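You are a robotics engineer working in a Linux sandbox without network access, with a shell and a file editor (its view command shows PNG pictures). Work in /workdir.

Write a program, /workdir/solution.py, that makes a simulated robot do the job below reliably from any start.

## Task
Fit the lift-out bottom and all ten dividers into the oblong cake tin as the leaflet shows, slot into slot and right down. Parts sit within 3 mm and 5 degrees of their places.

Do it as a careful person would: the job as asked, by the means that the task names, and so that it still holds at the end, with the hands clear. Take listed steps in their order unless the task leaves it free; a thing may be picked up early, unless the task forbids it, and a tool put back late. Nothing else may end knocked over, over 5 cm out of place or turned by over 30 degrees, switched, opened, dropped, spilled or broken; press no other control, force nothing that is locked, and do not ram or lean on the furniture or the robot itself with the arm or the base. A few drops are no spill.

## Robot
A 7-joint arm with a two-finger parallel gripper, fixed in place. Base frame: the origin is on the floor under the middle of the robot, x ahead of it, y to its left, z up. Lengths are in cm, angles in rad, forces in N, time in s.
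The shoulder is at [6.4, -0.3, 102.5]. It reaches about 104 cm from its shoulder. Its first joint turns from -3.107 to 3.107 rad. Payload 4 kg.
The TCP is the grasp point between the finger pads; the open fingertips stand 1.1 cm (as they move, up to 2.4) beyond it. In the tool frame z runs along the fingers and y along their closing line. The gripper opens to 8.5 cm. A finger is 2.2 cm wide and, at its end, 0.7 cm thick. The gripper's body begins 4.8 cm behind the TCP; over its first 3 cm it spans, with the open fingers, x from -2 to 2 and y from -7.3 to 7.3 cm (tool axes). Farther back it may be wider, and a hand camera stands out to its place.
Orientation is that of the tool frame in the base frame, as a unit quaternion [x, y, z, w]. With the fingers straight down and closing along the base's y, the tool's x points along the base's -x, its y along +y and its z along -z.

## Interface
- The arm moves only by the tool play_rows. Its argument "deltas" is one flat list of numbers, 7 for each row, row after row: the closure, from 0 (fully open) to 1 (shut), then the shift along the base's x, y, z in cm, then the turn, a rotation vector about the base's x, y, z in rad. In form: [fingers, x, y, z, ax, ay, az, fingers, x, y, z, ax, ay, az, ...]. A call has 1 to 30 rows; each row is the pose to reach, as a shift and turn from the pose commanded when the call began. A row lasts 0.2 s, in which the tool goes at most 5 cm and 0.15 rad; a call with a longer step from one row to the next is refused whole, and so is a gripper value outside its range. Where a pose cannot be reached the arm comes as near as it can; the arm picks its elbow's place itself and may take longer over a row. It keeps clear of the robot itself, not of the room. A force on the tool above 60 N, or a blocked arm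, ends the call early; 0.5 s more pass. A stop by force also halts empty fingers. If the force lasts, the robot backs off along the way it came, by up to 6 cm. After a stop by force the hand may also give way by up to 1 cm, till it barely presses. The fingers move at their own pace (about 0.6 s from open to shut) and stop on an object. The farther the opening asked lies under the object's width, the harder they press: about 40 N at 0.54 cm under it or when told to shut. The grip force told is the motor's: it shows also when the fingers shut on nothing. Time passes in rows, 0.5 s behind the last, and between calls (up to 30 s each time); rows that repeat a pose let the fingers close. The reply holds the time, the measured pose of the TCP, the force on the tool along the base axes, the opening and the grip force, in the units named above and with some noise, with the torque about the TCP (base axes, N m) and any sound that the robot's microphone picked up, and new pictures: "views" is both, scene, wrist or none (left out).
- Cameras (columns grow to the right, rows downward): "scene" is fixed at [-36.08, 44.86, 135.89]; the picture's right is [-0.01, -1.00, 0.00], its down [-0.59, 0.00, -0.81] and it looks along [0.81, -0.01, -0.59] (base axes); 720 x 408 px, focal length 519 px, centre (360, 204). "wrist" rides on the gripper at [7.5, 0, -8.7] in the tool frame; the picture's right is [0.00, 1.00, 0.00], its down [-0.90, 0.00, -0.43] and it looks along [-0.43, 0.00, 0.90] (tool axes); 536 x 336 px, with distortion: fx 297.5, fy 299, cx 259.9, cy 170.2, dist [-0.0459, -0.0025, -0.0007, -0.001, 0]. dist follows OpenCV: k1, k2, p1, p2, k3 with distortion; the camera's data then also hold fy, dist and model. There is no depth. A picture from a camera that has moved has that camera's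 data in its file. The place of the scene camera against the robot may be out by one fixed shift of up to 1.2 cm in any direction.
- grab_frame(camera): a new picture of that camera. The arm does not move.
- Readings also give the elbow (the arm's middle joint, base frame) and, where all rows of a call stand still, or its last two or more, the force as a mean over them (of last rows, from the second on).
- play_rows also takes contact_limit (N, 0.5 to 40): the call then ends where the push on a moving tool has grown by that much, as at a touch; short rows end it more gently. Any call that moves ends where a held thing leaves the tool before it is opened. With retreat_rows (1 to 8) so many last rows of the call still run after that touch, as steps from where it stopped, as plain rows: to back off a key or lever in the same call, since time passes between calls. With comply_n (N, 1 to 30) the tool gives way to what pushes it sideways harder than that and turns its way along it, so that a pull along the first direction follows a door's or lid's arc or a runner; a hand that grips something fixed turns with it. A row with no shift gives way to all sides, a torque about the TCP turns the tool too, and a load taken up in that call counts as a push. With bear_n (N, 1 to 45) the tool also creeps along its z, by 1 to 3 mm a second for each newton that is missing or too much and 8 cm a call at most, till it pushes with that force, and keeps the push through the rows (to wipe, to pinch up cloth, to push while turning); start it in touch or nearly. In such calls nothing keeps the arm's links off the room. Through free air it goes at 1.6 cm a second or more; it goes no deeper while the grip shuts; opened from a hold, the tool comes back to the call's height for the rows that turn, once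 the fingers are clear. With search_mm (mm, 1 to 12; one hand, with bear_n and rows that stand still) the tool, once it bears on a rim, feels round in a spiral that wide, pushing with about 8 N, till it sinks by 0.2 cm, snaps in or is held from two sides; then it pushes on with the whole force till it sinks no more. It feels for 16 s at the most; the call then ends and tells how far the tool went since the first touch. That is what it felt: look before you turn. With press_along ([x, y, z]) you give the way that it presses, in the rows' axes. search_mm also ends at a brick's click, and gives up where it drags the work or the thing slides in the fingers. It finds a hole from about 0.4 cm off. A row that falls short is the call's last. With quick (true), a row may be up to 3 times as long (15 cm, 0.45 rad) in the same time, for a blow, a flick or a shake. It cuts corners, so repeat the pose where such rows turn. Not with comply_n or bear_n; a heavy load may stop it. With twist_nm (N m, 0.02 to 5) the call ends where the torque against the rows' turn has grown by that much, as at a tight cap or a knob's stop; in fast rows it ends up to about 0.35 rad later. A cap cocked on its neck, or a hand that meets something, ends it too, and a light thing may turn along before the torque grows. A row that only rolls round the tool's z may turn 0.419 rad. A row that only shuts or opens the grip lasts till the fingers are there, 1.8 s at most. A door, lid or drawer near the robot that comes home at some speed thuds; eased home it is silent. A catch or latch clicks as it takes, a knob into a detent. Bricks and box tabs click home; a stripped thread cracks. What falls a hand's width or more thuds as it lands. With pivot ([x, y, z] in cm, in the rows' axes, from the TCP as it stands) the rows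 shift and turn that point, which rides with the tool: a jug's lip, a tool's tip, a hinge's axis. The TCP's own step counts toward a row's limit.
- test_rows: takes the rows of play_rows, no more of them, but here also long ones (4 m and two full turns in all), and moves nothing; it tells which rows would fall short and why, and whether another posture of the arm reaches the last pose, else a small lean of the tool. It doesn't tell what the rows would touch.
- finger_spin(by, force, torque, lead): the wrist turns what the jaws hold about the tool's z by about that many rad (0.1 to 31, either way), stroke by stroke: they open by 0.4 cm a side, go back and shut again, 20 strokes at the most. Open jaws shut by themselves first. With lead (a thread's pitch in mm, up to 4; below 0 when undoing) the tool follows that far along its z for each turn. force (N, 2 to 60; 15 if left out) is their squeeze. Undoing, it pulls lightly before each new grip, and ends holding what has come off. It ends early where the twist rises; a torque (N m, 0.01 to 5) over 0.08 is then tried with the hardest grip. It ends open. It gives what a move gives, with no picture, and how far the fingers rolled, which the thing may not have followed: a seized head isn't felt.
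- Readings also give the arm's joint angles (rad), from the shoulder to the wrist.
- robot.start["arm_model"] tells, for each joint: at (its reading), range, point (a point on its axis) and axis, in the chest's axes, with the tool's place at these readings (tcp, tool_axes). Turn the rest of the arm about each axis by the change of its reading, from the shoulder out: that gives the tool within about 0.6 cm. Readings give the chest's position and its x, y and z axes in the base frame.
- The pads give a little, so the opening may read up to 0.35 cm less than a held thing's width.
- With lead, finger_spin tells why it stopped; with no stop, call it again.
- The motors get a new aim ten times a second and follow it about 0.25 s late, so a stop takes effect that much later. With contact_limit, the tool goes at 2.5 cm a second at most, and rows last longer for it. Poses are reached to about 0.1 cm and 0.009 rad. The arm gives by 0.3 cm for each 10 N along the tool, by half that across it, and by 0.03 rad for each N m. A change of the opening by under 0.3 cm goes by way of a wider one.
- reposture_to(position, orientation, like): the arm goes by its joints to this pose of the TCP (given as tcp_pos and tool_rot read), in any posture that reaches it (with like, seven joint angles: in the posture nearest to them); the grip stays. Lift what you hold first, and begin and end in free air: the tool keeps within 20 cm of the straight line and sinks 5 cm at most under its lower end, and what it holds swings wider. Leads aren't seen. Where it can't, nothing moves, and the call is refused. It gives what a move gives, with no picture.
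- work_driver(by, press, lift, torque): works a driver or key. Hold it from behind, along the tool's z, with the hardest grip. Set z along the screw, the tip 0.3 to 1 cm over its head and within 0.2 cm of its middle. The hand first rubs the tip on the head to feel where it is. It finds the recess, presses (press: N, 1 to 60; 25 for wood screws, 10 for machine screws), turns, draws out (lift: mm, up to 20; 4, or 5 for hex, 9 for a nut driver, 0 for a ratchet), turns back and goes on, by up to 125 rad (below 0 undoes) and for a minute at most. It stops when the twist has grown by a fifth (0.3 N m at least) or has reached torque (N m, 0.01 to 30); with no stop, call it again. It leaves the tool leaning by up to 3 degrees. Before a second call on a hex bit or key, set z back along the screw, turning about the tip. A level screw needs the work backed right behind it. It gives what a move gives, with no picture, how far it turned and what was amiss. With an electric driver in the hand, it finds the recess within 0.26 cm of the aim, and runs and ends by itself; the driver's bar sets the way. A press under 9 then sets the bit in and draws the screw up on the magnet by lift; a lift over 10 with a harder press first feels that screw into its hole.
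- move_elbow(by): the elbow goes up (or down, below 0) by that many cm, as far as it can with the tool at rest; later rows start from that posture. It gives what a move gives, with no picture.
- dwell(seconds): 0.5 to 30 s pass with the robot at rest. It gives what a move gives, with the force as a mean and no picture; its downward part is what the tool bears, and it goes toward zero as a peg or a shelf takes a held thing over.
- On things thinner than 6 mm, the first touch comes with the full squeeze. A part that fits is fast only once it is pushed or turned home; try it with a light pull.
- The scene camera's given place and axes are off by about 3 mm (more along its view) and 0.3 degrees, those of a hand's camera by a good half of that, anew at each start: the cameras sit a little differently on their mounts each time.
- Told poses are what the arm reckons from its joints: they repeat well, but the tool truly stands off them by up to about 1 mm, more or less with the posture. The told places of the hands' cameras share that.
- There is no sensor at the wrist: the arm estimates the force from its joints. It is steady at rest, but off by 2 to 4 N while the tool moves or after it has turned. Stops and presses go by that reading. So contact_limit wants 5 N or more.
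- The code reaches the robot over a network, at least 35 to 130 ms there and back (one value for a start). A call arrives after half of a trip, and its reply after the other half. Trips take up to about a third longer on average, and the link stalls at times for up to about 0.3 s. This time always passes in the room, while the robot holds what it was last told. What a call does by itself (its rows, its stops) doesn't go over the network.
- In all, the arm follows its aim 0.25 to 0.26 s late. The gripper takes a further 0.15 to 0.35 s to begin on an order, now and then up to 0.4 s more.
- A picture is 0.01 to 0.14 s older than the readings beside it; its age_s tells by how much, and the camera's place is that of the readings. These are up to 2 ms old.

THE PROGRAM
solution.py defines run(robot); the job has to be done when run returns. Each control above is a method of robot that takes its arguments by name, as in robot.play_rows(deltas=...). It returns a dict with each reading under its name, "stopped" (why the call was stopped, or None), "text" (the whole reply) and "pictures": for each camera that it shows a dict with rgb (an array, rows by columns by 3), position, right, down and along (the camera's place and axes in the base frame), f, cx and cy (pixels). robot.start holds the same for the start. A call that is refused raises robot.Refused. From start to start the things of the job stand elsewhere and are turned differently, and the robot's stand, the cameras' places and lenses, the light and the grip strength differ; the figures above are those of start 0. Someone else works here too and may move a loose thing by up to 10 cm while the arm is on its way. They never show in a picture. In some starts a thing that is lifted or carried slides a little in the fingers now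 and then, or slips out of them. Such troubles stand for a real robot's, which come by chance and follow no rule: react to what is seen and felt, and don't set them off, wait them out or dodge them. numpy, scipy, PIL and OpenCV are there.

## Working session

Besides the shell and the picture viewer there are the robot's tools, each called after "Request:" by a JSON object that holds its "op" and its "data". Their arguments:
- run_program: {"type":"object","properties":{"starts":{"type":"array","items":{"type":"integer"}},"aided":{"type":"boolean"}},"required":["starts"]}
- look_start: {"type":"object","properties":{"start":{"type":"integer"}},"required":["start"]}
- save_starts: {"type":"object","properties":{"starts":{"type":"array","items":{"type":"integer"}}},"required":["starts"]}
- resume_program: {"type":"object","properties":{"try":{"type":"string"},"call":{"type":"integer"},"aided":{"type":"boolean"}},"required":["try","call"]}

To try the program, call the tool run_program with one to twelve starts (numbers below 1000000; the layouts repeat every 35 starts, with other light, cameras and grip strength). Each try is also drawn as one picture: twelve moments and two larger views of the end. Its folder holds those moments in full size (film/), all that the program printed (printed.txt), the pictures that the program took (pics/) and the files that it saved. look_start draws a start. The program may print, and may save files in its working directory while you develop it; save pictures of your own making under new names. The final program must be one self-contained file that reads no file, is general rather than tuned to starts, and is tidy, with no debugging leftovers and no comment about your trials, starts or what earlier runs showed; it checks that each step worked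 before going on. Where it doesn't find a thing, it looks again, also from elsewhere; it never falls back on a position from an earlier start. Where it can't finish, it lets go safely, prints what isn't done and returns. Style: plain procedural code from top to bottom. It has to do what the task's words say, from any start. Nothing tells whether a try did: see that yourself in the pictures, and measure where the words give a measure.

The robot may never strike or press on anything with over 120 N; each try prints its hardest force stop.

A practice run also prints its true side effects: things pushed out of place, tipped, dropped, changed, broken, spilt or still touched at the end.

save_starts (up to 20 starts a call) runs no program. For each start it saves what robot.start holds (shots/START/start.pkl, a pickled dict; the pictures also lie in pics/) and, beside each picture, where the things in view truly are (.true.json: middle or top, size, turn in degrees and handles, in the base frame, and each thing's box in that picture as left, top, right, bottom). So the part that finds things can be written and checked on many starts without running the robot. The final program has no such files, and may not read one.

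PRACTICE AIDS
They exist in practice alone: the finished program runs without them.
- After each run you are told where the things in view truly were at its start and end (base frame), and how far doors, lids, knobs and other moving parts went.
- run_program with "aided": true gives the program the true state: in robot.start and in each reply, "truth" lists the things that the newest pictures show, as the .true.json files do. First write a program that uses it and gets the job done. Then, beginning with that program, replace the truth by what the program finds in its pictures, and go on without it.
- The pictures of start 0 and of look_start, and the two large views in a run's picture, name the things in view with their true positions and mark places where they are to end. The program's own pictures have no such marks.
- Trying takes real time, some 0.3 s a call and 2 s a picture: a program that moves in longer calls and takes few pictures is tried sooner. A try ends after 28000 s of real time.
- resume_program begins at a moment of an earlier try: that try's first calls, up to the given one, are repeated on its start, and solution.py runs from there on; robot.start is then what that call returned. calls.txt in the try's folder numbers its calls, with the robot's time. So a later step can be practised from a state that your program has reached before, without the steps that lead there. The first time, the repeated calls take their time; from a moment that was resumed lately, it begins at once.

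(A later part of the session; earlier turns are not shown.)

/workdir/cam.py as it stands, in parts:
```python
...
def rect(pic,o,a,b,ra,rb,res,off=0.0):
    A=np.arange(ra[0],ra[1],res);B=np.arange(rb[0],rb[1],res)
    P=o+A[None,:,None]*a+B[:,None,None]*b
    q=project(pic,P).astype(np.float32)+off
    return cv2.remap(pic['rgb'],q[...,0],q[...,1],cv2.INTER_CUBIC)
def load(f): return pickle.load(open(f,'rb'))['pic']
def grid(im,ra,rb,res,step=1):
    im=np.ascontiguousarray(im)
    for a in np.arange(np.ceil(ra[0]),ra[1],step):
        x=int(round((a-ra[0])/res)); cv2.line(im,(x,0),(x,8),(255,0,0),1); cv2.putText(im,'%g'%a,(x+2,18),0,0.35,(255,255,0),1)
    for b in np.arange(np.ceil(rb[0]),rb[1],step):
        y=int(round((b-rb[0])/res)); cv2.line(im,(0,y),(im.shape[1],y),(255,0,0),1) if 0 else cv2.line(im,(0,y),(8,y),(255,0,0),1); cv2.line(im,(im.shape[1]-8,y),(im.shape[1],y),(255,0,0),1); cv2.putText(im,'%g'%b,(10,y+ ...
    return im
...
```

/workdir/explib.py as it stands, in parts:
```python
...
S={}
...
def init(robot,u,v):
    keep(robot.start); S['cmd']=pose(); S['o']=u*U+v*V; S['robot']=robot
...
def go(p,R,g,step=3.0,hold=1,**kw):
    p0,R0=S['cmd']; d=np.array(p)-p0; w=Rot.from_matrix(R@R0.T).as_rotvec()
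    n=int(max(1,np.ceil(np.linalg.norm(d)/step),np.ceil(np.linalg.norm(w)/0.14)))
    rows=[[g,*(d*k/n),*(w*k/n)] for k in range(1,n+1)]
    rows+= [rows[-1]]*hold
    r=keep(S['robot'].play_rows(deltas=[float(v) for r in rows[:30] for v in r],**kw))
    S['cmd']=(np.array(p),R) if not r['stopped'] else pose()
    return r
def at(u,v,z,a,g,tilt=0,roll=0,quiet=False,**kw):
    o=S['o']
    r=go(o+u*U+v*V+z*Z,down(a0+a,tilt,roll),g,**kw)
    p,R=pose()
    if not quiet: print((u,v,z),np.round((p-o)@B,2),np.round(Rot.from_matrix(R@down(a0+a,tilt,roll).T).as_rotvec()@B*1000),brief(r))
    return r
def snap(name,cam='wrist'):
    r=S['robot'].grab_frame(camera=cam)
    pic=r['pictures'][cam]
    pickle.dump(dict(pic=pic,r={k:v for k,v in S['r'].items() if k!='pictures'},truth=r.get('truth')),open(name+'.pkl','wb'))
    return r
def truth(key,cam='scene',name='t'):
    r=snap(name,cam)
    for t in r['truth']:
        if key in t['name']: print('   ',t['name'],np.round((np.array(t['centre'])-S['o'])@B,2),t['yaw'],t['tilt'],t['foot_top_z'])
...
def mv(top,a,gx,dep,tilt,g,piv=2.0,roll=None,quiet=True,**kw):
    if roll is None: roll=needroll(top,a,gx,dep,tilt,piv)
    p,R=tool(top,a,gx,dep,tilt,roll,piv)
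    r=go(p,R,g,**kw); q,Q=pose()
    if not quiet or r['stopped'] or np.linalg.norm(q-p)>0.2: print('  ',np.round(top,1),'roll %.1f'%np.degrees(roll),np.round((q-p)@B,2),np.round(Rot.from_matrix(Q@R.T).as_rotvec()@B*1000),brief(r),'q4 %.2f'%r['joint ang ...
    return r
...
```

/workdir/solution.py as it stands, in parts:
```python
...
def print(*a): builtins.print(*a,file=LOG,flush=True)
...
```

View /workdir/tmp/m.png

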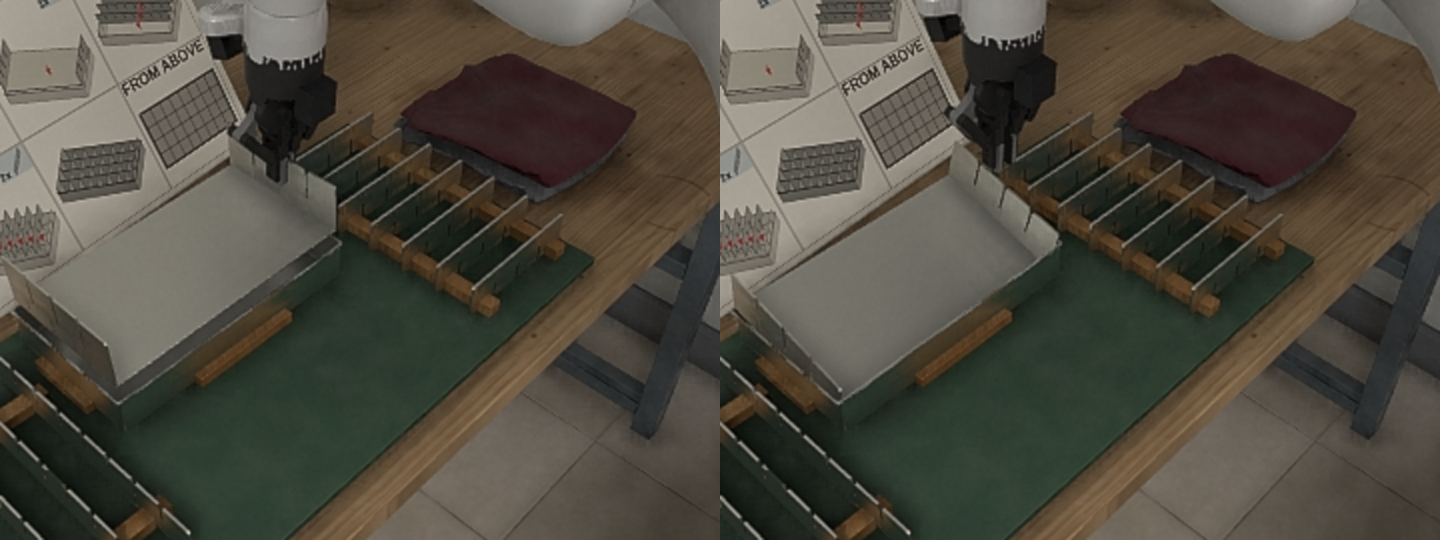

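```bash
cd /workdir
cp solution.py exp_nominal.py
cat explib.py > solution.py; cat >> solution.py <<'EOF'
def run(robot):
    init(robot,-8,61.5)
    q=dict(quiet=True,hold=3)
    at(10,8.3,88,pi/2,0.8,**q)
    # rim close-ups
    at(10.9,6,84,pi/2,1,**q); snap('r0')
    at(-3,8.6,82,pi/2,1,**q); snap('r1')
    at(-3,-7,82,pi/2,1,**q); snap('r2')
    at(-16.9,6,84,pi/2,1,**q); snap('r3')
    G=(0,1.5,0); ru=-21.4
    mv((ru,0,85),pi/2,*G,0.8); mv((ru,0,78.2),pi/2,*G,0.8); mv((ru,0,78.2),pi/2,*G,1,hold=4); mv((ru,0,86),pi/2,*G,1,step=1.5)
    mv((-3,-8,86),0,*G,1)
    mv((-3,-8,78.5),0,*G,1,roll=-0.4,piv=4,step=1); go(*S['cmd'],0.6,hold=4)
    at(-3,-6,88,0,0.8,**q)
    G=(0,1.5,0)
    mv((23.5,-13.5,85),0,*G,0.8); mv((23.5,-13.5,78.2),0,*G,0.8); mv((23.5,-13.5,78.2),0,*G,1,hold=4); mv((23.5,-13.5,86),0,*G,1,step=1.5)
    mv((-3,-15,86),0,*G,1)
    mv((-3,-15,78.5),0,*G,1,roll=-0.4,piv=4,step=1); go(*S['cmd'],0.6,hold=4)
    at(-3,-12,88,0,0.8,**q)
    at(-3,-12,90,pi/2,1,**q); snap('f0')
    at(-15.5,-12,81,pi/2,1,**q); snap('f1')
    at(9.5,-12,81,pi/2,1,**q); snap('f2')
    at(-8,-18,79,pi/2,1,**q); snap('f3')
    truth('',name='es')
EOF
```

```text
(no output)
```

Request:
{"op": "resume_program", "data": {"try": "runs/009_start0", "call": 13, "aided": true}}

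```text
start 0: the program crashed; ended at 81 s after 34 calls; force stops 0; side effects: none; picture: runs/010_start0/film.png
truly, at the start (base frame, cm): lift-out bottom middle [28.6, 44.2, 77.1], turned -45.0 degrees; long divider middle [16.8, 70.2, 76.2], turned 45.0 degrees; long divider middle [19.7, 67.2, 76.2], turned 45.0 degrees; long divider middle [22.7, 64.3, 76.2], turned 45.0 degrees; short divider middle [44.9, 23.0, 76.2], turned -45.0 degrees; short divider middle [48.1, 26.2, 76.2], turned -45.0 degrees; short divider middle [51.3, 29.3, 76.2], turned -45.0 degrees; short divider middle [54.4, 32.5, 76.2], turned -45.0 degrees; short divider middle [57.6, 35.7, 76.2], turned -45.0 degrees; short divider middle [60.8, 38.9, 76.2], turned -45.0 degrees; short divider middle [64.0, 42.1, 76.2], turned -45.0 degrees; divider board middle [37.8, 49.1, 74.3], turned -45.0 degrees; oblong cake tin middle [41.6, 57.1, 76.4], turned -45.0 degrees
truly, at the end (base frame, cm): lift-out bottom middle [41.6, 57.1, 77.4], turned -45.0 degrees; long divider middle [16.8, 70.2, 76.2], turned 45.0 degrees; long divider middle [19.7, 67.2, 76.2], turned 45.0 degrees; long divider middle [30.9, 46.4, 74.3], turned -46.0 degrees; short divider middle [25.7, 41.1, 74.3], turned -46.0 degrees; short divider middle [48.1, 26.2, 76.2], turned -45.0 degrees; short divider middle [51.3, 29.3, 76.2], turned -45.0 degrees; short divider middle [54.4, 32.5, 76.2], turned -45.0 degrees; short divider middle [57.6, 35.7, 76.2], turned -45.0 degrees; short divider middle [60.8, 38.9, 76.2], turned -45.0 degrees; short divider middle [64.0, 42.1, 76.2], turned -45.0 degrees; divider board middle [37.8, 49.1, 74.3], turned -45.0 degrees; oblong cake tin middle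 [41.6, 57.1, 76.4], turned -45.0 degrees; green t-shirt middle [3.3, 79.6, 76.0], its own corners (two of the hem, then the upper outer ends) [[1.6, 84.3, 73.6], [2.8, 78.2, 76.1], [3.3, 92.2, 73.6], [-4.7, 75.9, 73.5]], the middle of its top edge [15.8, 80.8, 73.7], 20% lying open
    lift-out bottom [-2.96  8.29 77.4 ] -45.0 0 [74.5, 80.3]
    long divider [-29.76   0.02  76.2 ] 45.0 0 [74.2, 78.2]
    long divider [-25.59  -0.05  76.2 ] 45.0 0 [74.2, 78.2]
    long divider [-2.96 -6.84 74.3 ] -46.0 90 [74.2, 74.4]
    short divider [ -2.89 -14.27  74.3 ] -46.0 90 [74.2, 74.4]
    short divider [23.49 -8.96 76.2 ] -45.0 0 [74.2, 78.2]
    short divider [23.56 -4.51 76.2 ] -45.0 0 [74.2, 78.2]
    short divider [23.49 -0.05 76.2 ] -45.0 0 [74.2, 78.2]
    short divider [23.49  4.47 76.2 ] -45.0 0 [74.2, 78.2]
    short divider [23.49  9.   76.2 ] -45.0 0 [74.2, 78.2]
    short divider [23.49 13.52 76.2 ] -45.0 0 [74.2, 78.2]
    divider board [ 0.01 -0.05 74.3 ] -45.0 0 [73.0, 75.6]
    oblong cake tin [-2.96  8.29 76.4 ] -45.0 0 [74.2, 78.6]
Traceback (most recent call last):
  File "solution.py", line 90, in run
    truth('',name='es')
    ~~~~~^^^^^^^^^^^^^^
  File "solution.py", line 39, in truth
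    if key in t['name']: print('   ',t['name'],np.round((np.array(t['centre'])-S['o'])@B,2),t['yaw'],t['tilt'],t['foot_top_z'])
                                                                                            ~^^^^^^^
KeyError: 'yaw'
```

```bash
cd /workdir; D=$(ls -d runs/* | tail -1); echo $D; python3 - $D <<'EOF'
from cam import *
import sys
D=sys.argv[1]+'/'
o=-8*U+61.5*V
res=0.0125
L=[]
def R(f,z,ra,rb): return grid(rect(load(D+f+'.pkl'),o+z*Z,U,-V,ra,rb,res),ra,rb,res)
top=np.hstack([R('f1',74.4,(-18,-12),(3,9)),R('f2',74.4,(6,12),(3,9)),R('f3',74.4,(-12,-6),(10,16))])
bot=np.hstack([R('r0',78.6,(7,13),(-17.5,-11.5)),R('r1',78.6,(-6,0),(-18,-12)),R('r2',78.6,(-6,0),(-2,4))])
cv2.imwrite('tmp/m.png',np.vstack([top,bot])[...,::-1])
EOF
```

```text
runs/010_start0
```

View /workdir/tmp/m.png

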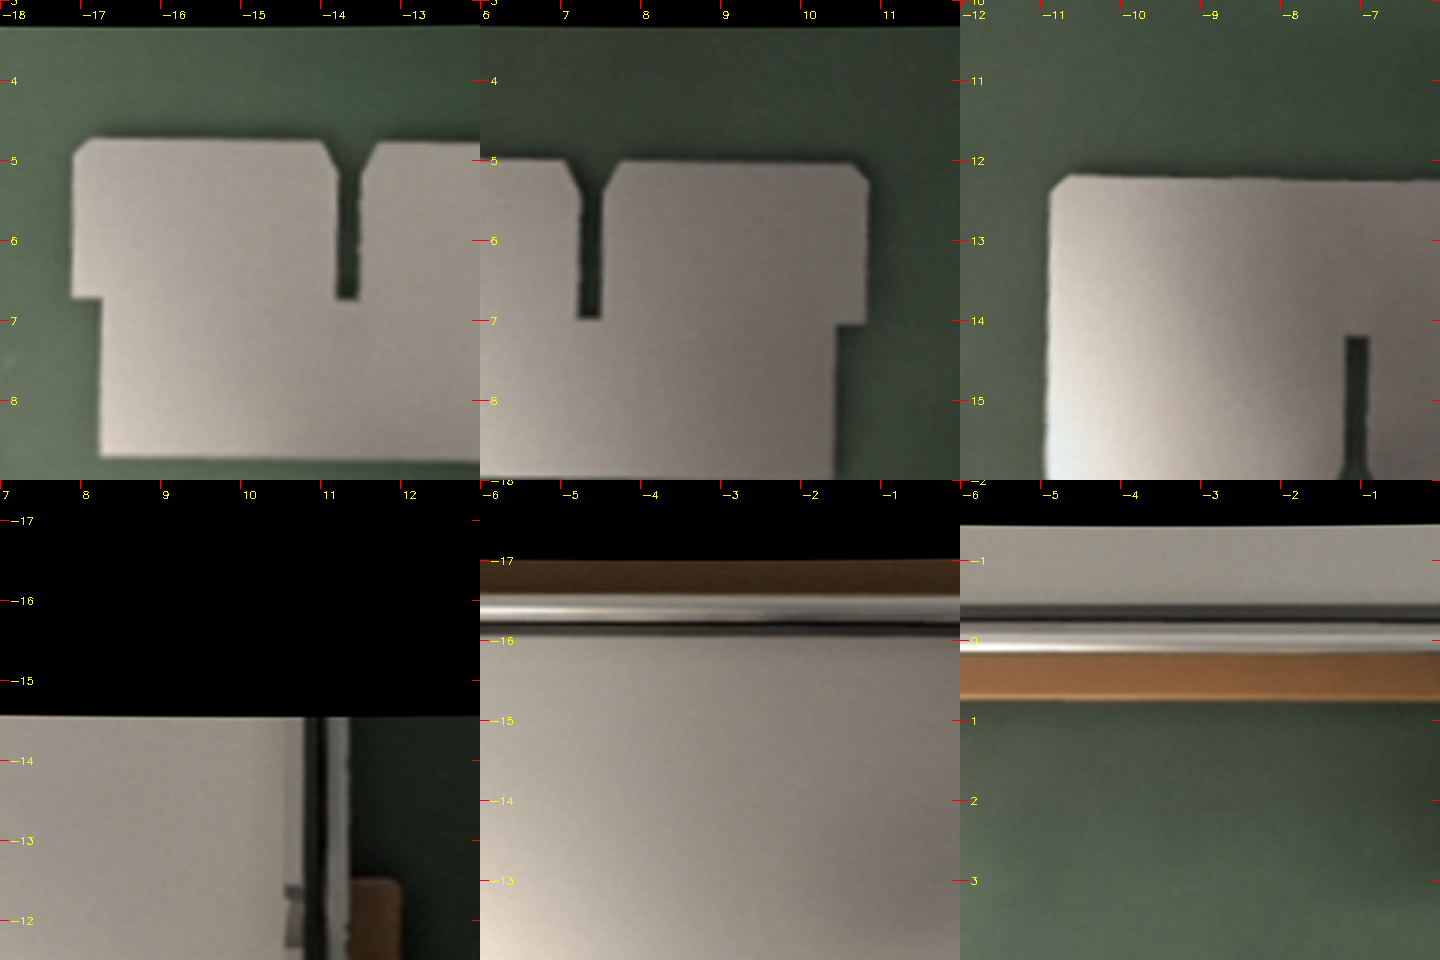

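```bash
cd /workdir
python3 -c "
import pickle,numpy as np
for s in range(35):
    d=pickle.load(open(f'shots/{s}/start.pkl','rb'))
    print(s,np.round(d['joint angles'],1).tolist(),np.round(d['elbow']).astype(int).tolist(),end=' | ' if s%2==0 else '\n')
d=pickle.load(open(f'shots/0/start.pkl','rb'))
from scipy.spatial.transform import Rotation as Rot
import glob
print()
A=[]
for f in glob.glob('runs/004_start3/a*.pkl'):
    x=pickle.load(open(f,'rb'));p=x['pic'];r=x['r'];R=Rot.from_quat(r['tool_rot']).as_matrix()
    A.append(np.r_[R.T@(p['position']-r['tcp_pos']),R.T@p['along']])
print(np.mean(A,0),np.std(A,0))
"; cat runs/004_start3/pics/003_wrist.json
```

```text
0 [1.0, 0.2, -0.0, 1.7, 0.0, 1.2, 2.1] [12, 8, 143] | 1 [0.5, 0.3, -0.2, 1.4, 0.1, 1.5, 2.5] [16, 5, 143]
2 [0.3, 0.3, -0.4, 1.5, 0.1, 1.4, 2.4] [16, 3, 143] | 3 [0.6, 0.3, -0.2, 1.5, 0.0, 1.4, 2.4] [15, 6, 143]
4 [-0.6, 0.5, -1.1, 1.4, 0.4, 1.5, 2.6] [22, -11, 140] | 5 [0.5, 0.3, -0.2, 1.6, 0.1, 1.2, 2.4] [17, 6, 143]
6 [0.5, 0.2, -0.2, 1.5, 0.0, 1.4, 2.4] [14, 4, 144] | 7 [-0.2, 0.4, -0.8, 1.6, 0.3, 1.2, 2.5] [22, -4, 141]
8 [0.4, 0.5, -0.3, 1.4, 0.1, 1.3, 2.5] [24, 7, 140] | 9 [1.0, 0.3, -0.0, 1.6, 0.0, 1.2, 2.1] [13, 11, 142]
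10 [-0.6, 0.4, -1.4, 1.6, 0.4, 1.4, 2.4] [19, -11, 141] | 11 [1.7, 0.2, -0.0, 1.5, 0.0, 1.4, 1.4] [6, 7, 144]
12 [-0.8, 0.7, -1.5, 1.6, 0.7, 1.5, 2.4] [23, -20, 135] | 13 [-0.5, 0.4, -1.1, 1.4, 0.3, 1.5, 2.6] [18, -8, 142]
14 [2.1, -0.8, 1.4, 1.5, 0.8, 1.7, 2.5] [21, -24, 133] | 15 [2.2, -0.8, 1.4, 1.5, 0.8, 1.7, 2.4] [22, -23, 134]
16 [0.1, 0.3, -0.6, 1.5, 0.2, 1.4, 2.4] [16, 0, 143] | 17 [0.4, 0.5, -0.3, 1.3, 0.1, 1.3, 2.5] [24, 7, 140]
18 [-0.1, 0.3, -0.6, 1.6, 0.2, 1.3, 2.6] [18, -1, 143] | 19 [1.4, 0.3, 0.0, 1.4, -0.0, 1.4, 1.8] [9, 13, 142]
20 [0.1, 0.5, -0.6, 1.4, 0.3, 1.3, 2.4] [27, 0, 139] | 21 [1.3, 0.3, -0.1, 1.4, 0.0, 1.4, 1.7] [10, 13, 142]
22 [0.4, 0.5, 0.7, 1.4, -0.4, 1.3, -2.8] [27, 8, 138] | 23 [1.4, 0.3, -0.1, 1.4, 0.0, 1.4, 1.6] [8, 14, 142]
24 [0.4, 0.2, 0.7, 1.6, -0.1, 1.4, -2.8] [15, 3, 144] | 25 [1.0, 0.2, 0.0, 1.5, -0.0, 1.4, 2.2] [12, 8, 143]
26 [-0.2, 0.4, -0.8, 1.7, 0.3, 1.2, 2.5] [20, -4, 142] | 27 [-0.4, 0.4, -1.1, 1.6, 0.4, 1.4, 2.4] [21, -8, 141]
28 [0.8, 0.3, 0.0, 1.5, -0.0, 1.4, 2.3] [13, 8, 143] | 29 [-0.0, 0.3, -0.6, 1.6, 0.2, 1.3, 2.5] [18, -1, 143]
30 [0.4, 0.3, -0.3, 1.5, 0.1, 1.4, 2.4] [16, 4, 143] | 31 [1.0, 0.3, -0.0, 1.6, 0.0, 1.2, 2.1] [14, 11, 142]
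32 [2.2, -0.7, 1.4, 1.5, 0.7, 1.8, 2.4] [23, -23, 134] | 33 [1.3, 0.3, 0.0, 1.5, -0.0, 1.4, 1.8] [9, 12, 143]
34 [0.7, 0.3, -0.1, 1.5, 0.0, 1.3, 2.3] [15, 7, 143] | 
[ 7.55497438e+00  2.81142422e-02 -8.63891733e+00 -4.29649661e-01
 -2.80196167e-04  9.03000834e-01] [0.02381344 0.04956406 0.01620094 0.0007253  0.00099605 0.00035882]
{"position": [31.65, 33.26, 116.61], "right": [-0.7049, 0.7094, 0.0001], "down": [0.6395, 0.6353, 0.433], "along": [0.307, 0.3053, -0.9014], "f": 297.5, "cx": 259.9, "cy": 170.2, "fy": 299.0, "dist": [-0.0459, -0.0025, -0.0007, -0.001, 0], "model": "radial", "age_s": 0.024}
```

```bash
cd /workdir && ls && cat explib.py && cat exp_nominal.py && cat cam.py && cat mont.py
```

```text
cam.py
exp_nominal.py
explib.py
mont.py
pics
runs
shots
solution.py
start0
tmp
import numpy as np, pickle, cv2
from scipy.spatial.transform import Rotation as Rot
np.set_printoptions(suppress=True,linewidth=200)
S={}
a0=-np.pi/4; pi=np.pi
U=np.array([np.cos(a0),np.sin(a0),0]);V=np.array([-np.sin(a0),np.cos(a0),0]);Z=np.array([0,0,1.])
B=np.c_[U,V,Z]
def keep(r):
    S['r']=r; return r
def pose():
    r=S['r']; return np.array(r['tcp_pos']),Rot.from_quat(r['tool_rot']).as_matrix()
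def init(robot,u,v):
    keep(robot.start); S['cmd']=pose(); S['o']=u*U+v*V; S['robot']=robot
def down(a,tilt=0.0,roll=0.0):
    x=np.array([np.cos(a),np.sin(a),0]);z=np.array([0,0,-1.]);R=np.c_[x,np.cross(z,x),z]
    return R@Rot.from_rotvec([roll,0,0]).as_matrix()@Rot.from_rotvec([0,tilt,0]).as_matrix()
def go(p,R,g,step=3.0,hold=1,**kw):
    p0,R0=S['cmd']; d=np.array(p)-p0; w=Rot.from_matrix(R@R0.T).as_rotvec()
    n=int(max(1,np.ceil(np.linalg.norm(d)/step),np.ceil(np.linalg.norm(w)/0.14)))
    rows=[[g,*(d*k/n),*(w*k/n)] for k in range(1,n+1)]
    rows+= [rows[-1]]*hold
    r=keep(S['robot'].play_rows(deltas=[float(v) for r in rows[:30] for v in r],**kw))
    S['cmd']=(np.array(p),R) if not r['stopped'] else pose()
    return r
def at(u,v,z,a,g,tilt=0,roll=0,quiet=False,**kw):
    o=S['o']
    r=go(o+u*U+v*V+z*Z,down(a0+a,tilt,roll),g,**kw)
    p,R=pose()
    if not quiet: print((u,v,z),np.round((p-o)@B,2),np.round(Rot.from_matrix(R@down(a0+a,tilt,roll).T).as_rotvec()@B*1000),brief(r))
    return r
def snap(name,cam='wrist'):
    r=S['robot'].grab_frame(camera=cam)
    pic=r['pictures'][cam]
    pickle.dump(dict(pic=pic,r={k:v for k,v in S['r'].items() if k!='pictures'},truth=r.get('truth')),open(name+'.pkl','wb'))
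    return r
def truth(key,cam='scene',name='t'):
    r=snap(name,cam)
    for t in r['truth']:
        if key in t['name']: print('   ',t['name'],np.round((np.array(t['centre'])-S['o'])@B,2),t['yaw'],t['tilt'],t['foot_top_z'])
def brief(r):
    return 'F%s T%s op%.2f ff%.1f %s'%(np.round(np.array(r.get('mean force',r['wrist_force']))@B,1),np.round(np.array(r['wrist_torque'])@B,2),r['opening'],r['finger_force'],(r['stopped'] or '')[:60])
SH=np.array([6.0,0,102.48]); ARM=73.2
def wristd(p,R): return np.linalg.norm(p-30.95*R[:,2]-SH)
def tool(top,a,gx,dep,tilt,roll,piv=2.0):
    """top: board coords of the top edge's middle (upright); finger tip centre at gx along, dep below; roll about a line piv below the top"""
    R0=down(a0+a); Rr=down(a0+a,0,roll); R=down(a0+a,tilt,roll)
    p=S['o']+B@np.array(top)+R0@[0,0,piv]+Rr@[gx,0,dep-piv]-2.4*R[:,2]
    return p,R
def needroll(top,a,gx,dep,tilt,piv):
    for r in np.arange(0,0.5,0.002):
        for s in (1,-1):
            if wristd(*tool(top,a,gx,dep,tilt,s*r,piv))<=ARM: return s*r
    return 0
def mv(top,a,gx,dep,tilt,g,piv=2.0,roll=None,quiet=True,**kw):
    if roll is None: roll=needroll(top,a,gx,dep,tilt,piv)
    p,R=tool(top,a,gx,dep,tilt,roll,piv)
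    r=go(p,R,g,**kw); q,Q=pose()
    if not quiet or r['stopped'] or np.linalg.norm(q-p)>0.2: print('  ',np.round(top,1),'roll %.1f'%np.degrees(roll),np.round((q-p)@B,2),np.round(Rot.from_matrix(Q@R.T).as_rotvec()@B*1000),brief(r),'q4 %.2f'%r['joint angles'][3])
    return r
def held(key,want,name='t',force=False):
    r=snap(name,'scene')
    c=[((np.array(t['centre'])-S['o'])@B-want,t) for t in r['truth'] if key in t['name']]
    if not c: print('   not seen');return None
    d,t=min(c,key=lambda x:np.linalg.norm(x[0]))
    if force or np.abs(d).max()>0.17 or t['tilt']>0 : print('    HELD',name,key,np.round(d,2),t['yaw'],t['tilt'],t['foot_top_z'],'op',S['r']['opening'])
    return d
import numpy as np, pickle, cv2
from scipy.spatial.transform import Rotation as Rot
np.set_printoptions(suppress=True,linewidth=200)
S={}
a0=-np.pi/4; pi=np.pi
U=np.array([np.cos(a0),np.sin(a0),0]);V=np.array([-np.sin(a0),np.cos(a0),0]);Z=np.array([0,0,1.])
B=np.c_[U,V,Z]
def keep(r):
    S['r']=r; return r
def pose():
    r=S['r']; return np.array(r['tcp_pos']),Rot.from_quat(r['tool_rot']).as_matrix()
def init(robot,u,v):
    keep(robot.start); S['cmd']=pose(); S['o']=u*U+v*V; S['robot']=robot
def down(a,tilt=0.0,roll=0.0):
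    x=np.array([np.cos(a),np.sin(a),0]);z=np.array([0,0,-1.]);R=np.c_[x,np.cross(z,x),z]
    return R@Rot.from_rotvec([roll,0,0]).as_matrix()@Rot.from_rotvec([0,tilt,0]).as_matrix()
def go(p,R,g,step=3.0,hold=1,**kw):
    p0,R0=S['cmd']; d=np.array(p)-p0; w=Rot.from_matrix(R@R0.T).as_rotvec()
    n=int(max(1,np.ceil(np.linalg.norm(d)/step),np.ceil(np.linalg.norm(w)/0.14)))
    rows=[[g,*(d*k/n),*(w*k/n)] for k in range(1,n+1)]
    rows+= [rows[-1]]*hold
    r=keep(S['robot'].play_rows(deltas=[float(v) for r in rows[:30] for v in r],**kw))
    S['cmd']=(np.array(p),R) if not r['stopped'] else pose()
    return r
def at(u,v,z,a,g,tilt=0,roll=0,quiet=False,**kw):
    o=S['o']
    r=go(o+u*U+v*V+z*Z,down(a0+a,tilt,roll),g,**kw)
    p,R=pose()
    if not quiet: print((u,v,z),np.round((p-o)@B,2),np.round(Rot.from_matrix(R@down(a0+a,tilt,roll).T).as_rotvec()@B*1000),brief(r))
    return r
def snap(name,cam='wrist'):
    r=S['robot'].grab_frame(camera=cam)
    pic=r['pictures'][cam]
    pickle.dump(dict(pic=pic,r={k:v for k,v in S['r'].items() if k!='pictures'},truth=r.get('truth')),open(name+'.pkl','wb'))
    return r
def truth(key,cam='scene',name='t'):
    r=snap(name,cam)
    for t in r['truth']:
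        if key in t['name']: print('   ',t['name'],np.round((np.array(t['centre'])-S['o'])@B,2),t['yaw'],t['tilt'],t['foot_top_z'])
def brief(r):
    return 'F%s T%s op%.2f ff%.1f %s'%(np.round(np.array(r.get('mean force',r['wrist_force']))@B,1),np.round(np.array(r['wrist_torque'])@B,2),r['opening'],r['finger_force'],(r['stopped'] or '')[:60])
SH=np.array([6.0,0,102.48]); ARM=73.2
def wristd(p,R): return np.linalg.norm(p-30.95*R[:,2]-SH)
def tool(top,a,gx,dep,tilt,roll,piv=2.0):
    """top: board coords of the top edge's middle (upright); finger tip centre at gx along, dep below; roll about a line piv below the top"""
    R0=down(a0+a); Rr=down(a0+a,0,roll); R=down(a0+a,tilt,roll)
    p=S['o']+B@np.array(top)+R0@[0,0,piv]+Rr@[gx,0,dep-piv]-2.4*R[:,2]
    return p,R
def needroll(top,a,gx,dep,tilt,piv):
    for r in np.arange(0,0.5,0.002):
        for s in (1,-1):
            if wristd(*tool(top,a,gx,dep,tilt,s*r,piv))<=ARM: return s*r
    return 0
def mv(top,a,gx,dep,tilt,g,piv=2.0,roll=None,quiet=True,**kw):
    if roll is None: roll=needroll(top,a,gx,dep,tilt,piv)
    p,R=tool(top,a,gx,dep,tilt,roll,piv)
    r=go(p,R,g,**kw); q,Q=pose()
    if not quiet or r['stopped'] or np.linalg.norm(q-p)>0.2: print('  ',np.round(top,1),'roll %.1f'%np.degrees(roll),np.round((q-p)@B,2),np.round(Rot.from_matrix(Q@R.T).as_rotvec()@B*1000),brief(r),'q4 %.2f'%r['joint angles'][3])
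    return r
def held(key,want,name='t',force=False):
    r=snap(name,'scene')
    c=[((np.array(t['centre'])-S['o'])@B-want,t) for t in r['truth'] if key in t['name']]
    if not c: print('   not seen');return None
    d,t=min(c,key=lambda x:np.linalg.norm(x[0]))
    if force or np.abs(d).max()>0.17 or t['tilt']>0 : print('    HELD',name,key,np.round(d,2),t['yaw'],t['tilt'],t['foot_top_z'],'op',S['r']['opening'])
    return d
import builtins
LOG=open('log.txt','w')
def print(*a): builtins.print(*a,file=LOG,flush=True)
class Lost(Exception): pass
def cv(*a,**k):
    r=mv(*a,**k)
    if r['opening']<0.08: raise Lost
    return r
def lost(name,key):
    print('LOST',name,S['r']['t'],np.round((pose()[0]-S['o'])@B,1)); S['robot'].dwell(seconds=1); truth(key,name=name+'_lost'); snap(name+'_lostw')
    p,R=pose(); p=(p-S['o'])@B
    go(S['o']+B@np.array([p[0]*0.8,p[1]-4,90]),R,0.8)
def run(robot):
    s=[t for t in robot.start['truth'] if t['name']=='short divider'][0]
    c=np.array(s['centre'])@B
    U0=round((c[0]-23.5-2)/5)*5+2; V0=round((c[1]+13.5-61.5)/5)*5+61.5
    init(robot,U0,V0); print(U0,V0)
    q=dict(quiet=True); TV=8.3
    at(-3,-8,95,pi,0.8,**q)
    at(-3,-8,95,pi/2,0.8,**q)
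    r=snap('first','scene')
    b=[t for t in r['truth'] if 'bottom' in t['name']][0]; bc=(np.array(b['centre'])-S['o'])@B; print('bottom',bc,b['yaw'])
    tl=0.08
    mv((bc[0]+13.85,bc[1],86),pi/2,0,3.3,tl,0.8)
    held('bottom',bc,'b0')
    mv((bc[0]+13.85,bc[1],80),pi/2,0,3.3,tl,0.8,contact_limit=10)
    mv((bc[0]+13.85,bc[1],80),pi/2,0,3.3,tl,1,hold=4,quiet=False)
    try:
        cv((bc[0]+13.85,bc[1],86),pi/2,0,3.3,tl,1,step=1)
        u=10.85
        cv((u,TV,86),pi/2,0,3.3,tl,1,step=1.5,hold=2); d=held('bottom',(-3,TV,82.75),'b',True)
        cv((u,TV,82.2),pi/2,0,3.3,tl,1,step=0.3,contact_limit=8)
        go(*S['cmd'],0.87,hold=4)
        mv((u,TV,88),pi/2,0,3.3,tl,0.87)
    except Lost: lost('b','bottom'); return
    d=held('bottom',(-3,TV,77.4),'bb',True); du=d[0]*0.7
    if d[2]>0.2: return
    for i,(ru,tv) in enumerate(zip((-21.4,-25.6,-29.8),(3.9,0,-3.9))):
      try:
        G=(0,2.0,0)
        mv((ru,0,85),pi/2,*G,0.8)
        mv((ru,0,78.2),pi/2,*G,0.8)
        mv((ru,0,78.2),pi/2,*G,1,hold=4)
        cv((ru,0,80.2),pi/2,*G,1,step=1)
        cv((ru,0,86.2),pi/2,*G,1,step=1.5)
        cv((-3+du,TV+tv,86.2),pi,*G,1,piv=1,hold=2); held('long',(-3+du,TV+tv,84.2),'l%db'%i)
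        for z in (82.7,78.6):
            r=cv((-3+du,TV+tv,z),pi,*G,1,piv=1,step=0.4,contact_limit=8)
            if r['stopped']: break
        go(*S['cmd'],0.85,hold=3)
        mv((-3,TV+tv,86),pi,*G,0.85,piv=1)
      except Lost: lost('l%d'%i,'long')
    for i in range(7):
      try:
        rv=-13.5+4.5*i; tu=-3-10.5+3.5*i+du
        for tl in np.arange(0.14,0.53,0.01):
            dep=2.0-1.35*tl
            gx=1.95+(dep+1.1*np.sin(tl))*np.tan(tl)/2
            G=(gx,dep,tl)
            if wristd(*tool((23.5,rv,80),0,*G,0))<ARM: break
        mv((23.5,rv,85),0,*G,0.8,piv=3.3)
        mv((23.5,rv,78.2),0,*G,0.8,piv=3.3)
        mv((23.5,rv,78.2),0,*G,1,piv=3.3,hold=4)
        cv((23.5,rv,80.2),0,*G,1,piv=3.3,step=1)
        cv((23.5,rv,85),0,*G,1,piv=3.3,step=1.5)
        cv((tu,TV,85.2),pi/2,*G,1,hold=2); held('short',(tu,TV,83.2),'s%db'%i)
        r=cv((tu,TV,78.6),pi/2,*G,1,step=0.4,contact_limit=8)
        go(*S['cmd'],0.85,hold=3)
        mv((tu,TV,86),pi/2,*G,0.85)
      except Lost: lost('s%d'%i,'short')
    at(-3,0,92,pi/2,0.8,**q); snap('e0')
    r=snap('es','scene')
    print('END',[(t['name'][:2],t['centre'][2],t['tilt']) for t in r['truth'] if 'divider' in t['name'] and 'board' not in t['name'] and (t['centre'][2]!=76.7 or t['tilt'])])
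import numpy as np,cv2,pickle
def project(pic,P):
    P=np.asarray(P,float); d=P-pic['position']
    z=d@pic['along']; x=d@pic['right']/z; y=d@pic['down']/z
    if 'dist' in pic:
        k1,k2,p1,p2,k3=pic['dist']; r2=x*x+y*y; s=1+k1*r2+k2*r2**2+k3*r2**3
        x,y=x*s+2*p1*x*y+p2*(r2+2*x*x), y*s+p1*(r2+2*y*y)+2*p2*x*y
    return np.stack([pic['f']*x+pic['cx'],pic.get('fy',pic['f'])*y+pic['cy']],-1)
def rect(pic,o,a,b,ra,rb,res,off=0.0):
    A=np.arange(ra[0],ra[1],res);B=np.arange(rb[0],rb[1],res)
    P=o+A[None,:,None]*a+B[:,None,None]*b
    q=project(pic,P).astype(np.float32)+off
    return cv2.remap(pic['rgb'],q[...,0],q[...,1],cv2.INTER_CUBIC)
def load(f): return pickle.load(open(f,'rb'))['pic']
def grid(im,ra,rb,res,step=1):
    im=np.ascontiguousarray(im)
    for a in np.arange(np.ceil(ra[0]),ra[1],step):
        x=int(round((a-ra[0])/res)); cv2.line(im,(x,0),(x,8),(255,0,0),1); cv2.putText(im,'%g'%a,(x+2,18),0,0.35,(255,255,0),1)
    for b in np.arange(np.ceil(rb[0]),rb[1],step):
        y=int(round((b-rb[0])/res)); cv2.line(im,(0,y),(im.shape[1],y),(255,0,0),1) if 0 else cv2.line(im,(0,y),(8,y),(255,0,0),1); cv2.line(im,(im.shape[1]-8,y),(im.shape[1],y),(255,0,0),1); cv2.putText(im,'%g'%b,(10,y+4),0,0.35,(255,255,0),1)
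    return im
a0=-np.pi/4
U=np.array([np.cos(a0),np.sin(a0),0]);V=np.array([-np.sin(a0),np.cos(a0),0]);Z=np.array([0,0,1.])
import sys,pickle,cv2,numpy as np
# mont.py out scale cols files...
out,sc,cols=sys.argv[1],float(sys.argv[2]),int(sys.argv[3])
ims=[]
for f in sys.argv[4:]:
    im=pickle.load(open(f,'rb'))['pic']['rgb'][...,::-1] if f.endswith('.pkl') else cv2.imread(f)
    im=cv2.resize(im,None,fx=sc,fy=sc,interpolation=cv2.INTER_CUBIC if sc>=1 else cv2.INTER_AREA)
    if ims and im.shape!=ims[0].shape: im=cv2.resize(im,ims[0].shape[1::-1],interpolation=cv2.INTER_AREA)
    cv2.putText(im,f.split('/')[-1],(4,14),0,0.5,(0,255,255),1)
    ims.append(im)
while len(ims)%cols: ims.append(ims[0]*0)
cv2.imwrite(out,np.vstack([np.hstack(ims[i:i+cols]) for i in range(0,len(ims),cols)]))
```

```bash
cd /workdir && ls runs && ls shots | head -50 && cat shots/0/pics/000_scene.true.json | head -c 5000 && ls shots/0 shots/0/pics
```

```text
002_start1
004_start3
005_start3
006_start3
007_start3
008_start13
009_start0
009_start1
009_start13
009_start2
009_start4
009_start48
009_start5
009_start6
009_start8
009_start9
010_start0
0
1
10
11
12
13
14
15
16
17
18
19
2
20
21
22
23
24
25
26
27
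28
29
3
30
31
32
33
34
4
5
6
7
8
9
{"time_s": 0.0, "things": [{"name": "lift-out bottom", "centre": [28.6, 44.2, 77.1], "size": [27.9, 15.6, 5.8], "yaw": -45.0, "tilt": 0, "foot_top_z": [74.2, 80.0], "box": [265, 190, 453, 343]}, {"name": "long divider", "centre": [16.8, 70.2, 76.2], "size": [28.0, 0.2, 4.0], "yaw": 45.0, "tilt": 0, "foot_top_z": [74.2, 78.2], "box": [140, 263, 245, 381]}, {"name": "long divider", "centre": [19.7, 67.2, 76.2], "size": [28.0, 0.2, 4.0], "yaw": 45.0, "tilt": 0, "foot_top_z": [74.2, 78.2], "box": [164, 250, 270, 362]}, {"name": "long divider", "centre": [22.7, 64.3, 76.2], "size": [28.0, 0.2, 4.0], "yaw": 45.0, "tilt": 0, "foot_top_z": [74.2, 78.2], "box": [187, 239, 293, 345]}, {"name": "short divider", "centre": [44.9, 23.0, 76.2], "size": [15.6, 0.2, 4.0], "yaw": -45.0, "tilt": 0, "foot_top_z": [74.2, 78.2], "box": [447, 178, 496, 224]}, {"name": "short divider", "centre": [48.1, 26.2, 76.2], "size": [15.6, 0.2, 4.0], "yaw": -45.0, "tilt": 0, "foot_top_z": [74.2, 78.2], "box": [427, 169, 477, 214]}, {"name": "short divider", "centre": [51.3, 29.3, 76.2], "size": [15.6, 0.2, 4.0], "yaw": -45.0, "tilt": 0, "foot_top_z": [74.2, 78.2], "box": [409, 161, 459, 205]}, {"name": "short divider", "centre": [54.4, 32.5, 76.2], "size": [15.6, 0.2, 4.0], "yaw": -45.0, "tilt": 0, "foot_top_z": [74.2, 78.2], "box": [392, 153, 441, 196]}, {"name": "short divider", "centre": [57.6, 35.7, 76.2], "size": [15.6, 0.2, 4.0], "yaw": -45.0, "tilt": 0, "foot_top_z": [74.2, 78.2], "box": [375, 146, 425, 189]}, {"name": "short divider", "centre": [60.8, 38.9, 76.2], "size": [15.6, 0.2, 4.0], "yaw": -45.0, "tilt": 0, "foot_top_z": [74.2, 78.2], "box": [359, 139, 409, 181]}, {"name": "short divider", "centre": [64.0, 42.1, 76.2], "size": [15.6, 0.2, 4.0], "yaw": -45.0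, "tilt": 0, "foot_top_z": [74.2, 78.2], "box": [344, 132, 394, 173]}, {"name": "divider board", "centre": [37.8, 49.1, 74.3], "size": [64.0, 36.0, 2.6], "yaw": -45.0, "tilt": 0, "foot_top_z": [73.0, 75.6], "box": [124, 144, 513, 408]}, {"name": "oblong cake tin", "centre": [41.6, 57.1, 76.4], "size": [28.7, 16.4, 4.4], "yaw": -45.0, "tilt": 0, "foot_top_z": [74.2, 78.6], "box": [199, 159, 378, 282]}]}shots/0:
pics
start.pkl

shots/0/pics:
000_scene.json
000_scene.png
000_scene.true.json
000_wrist.json
000_wrist.png
000_wrist.true.json
```

```bash
cd /workdir && python3 mont.py tmp/m.png 1 3 runs/004_start3/a{0,1,2,3,4,5,6,7,8,9,10,11}.pkl && ls runs/007_start3 runs/008_start13
```

```text
runs/007_start3:
b0.pkl
b0s.pkl
b1.pkl
b2.pkl
b2s.pkl
b3.pkl
b3s.pkl
b4.pkl
b5.pkl
calls.txt
e0.pkl
es.pkl
film
film.png
l0_0.pkl
l0_1.pkl
l0_2.pkl
l0_3.pkl
l1_0.pkl
l1_1.pkl
l1_2.pkl
l1_3.pkl
l2_0.pkl
l2_1.pkl
l2_2.pkl
l2_3.pkl
l4.pkl
ls.pkl
pics
printed.txt
s0_0.pkl
s0_1.pkl
s0_2.pkl
s0_3.pkl
s0_4.pkl
s0_ss.pkl
s1_0.pkl
s1_1.pkl
s1_2.pkl
s1_3.pkl
s1_4.pkl
s2_0.pkl
s2_1.pkl
s2_2.pkl
s2_3.pkl
s2_4.pkl
s3_0.pkl
s3_1.pkl
s3_2.pkl
s3_3.pkl
s3_4.pkl
solution.py

runs/008_start13:
b.pkl
calls.txt
e0.pkl
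es.pkl
film
film.png
l0a.pkl
l0b.pkl
l0w.pkl
l1a.pkl
l1b.pkl
l1w.pkl
l2a.pkl
l2b.pkl
l2w.pkl
pics
printed.txt
s0a.pkl
s0b.pkl
s0v.pkl
s0w.pkl
s1a.pkl
s1b.pkl
s1v.pkl
s1w.pkl
s2a.pkl
s2b.pkl
s2v.pkl
s2w.pkl
s3a.pkl
s3b.pkl
s3v.pkl
s3w.pkl
s4a.pkl
s4b.pkl
s4v.pkl
s4w.pkl
s5a.pkl
s5b.pkl
s5v.pkl
s5w.pkl
s6a.pkl
s6b.pkl
s6v.pkl
s6w.pkl
solution.py
```

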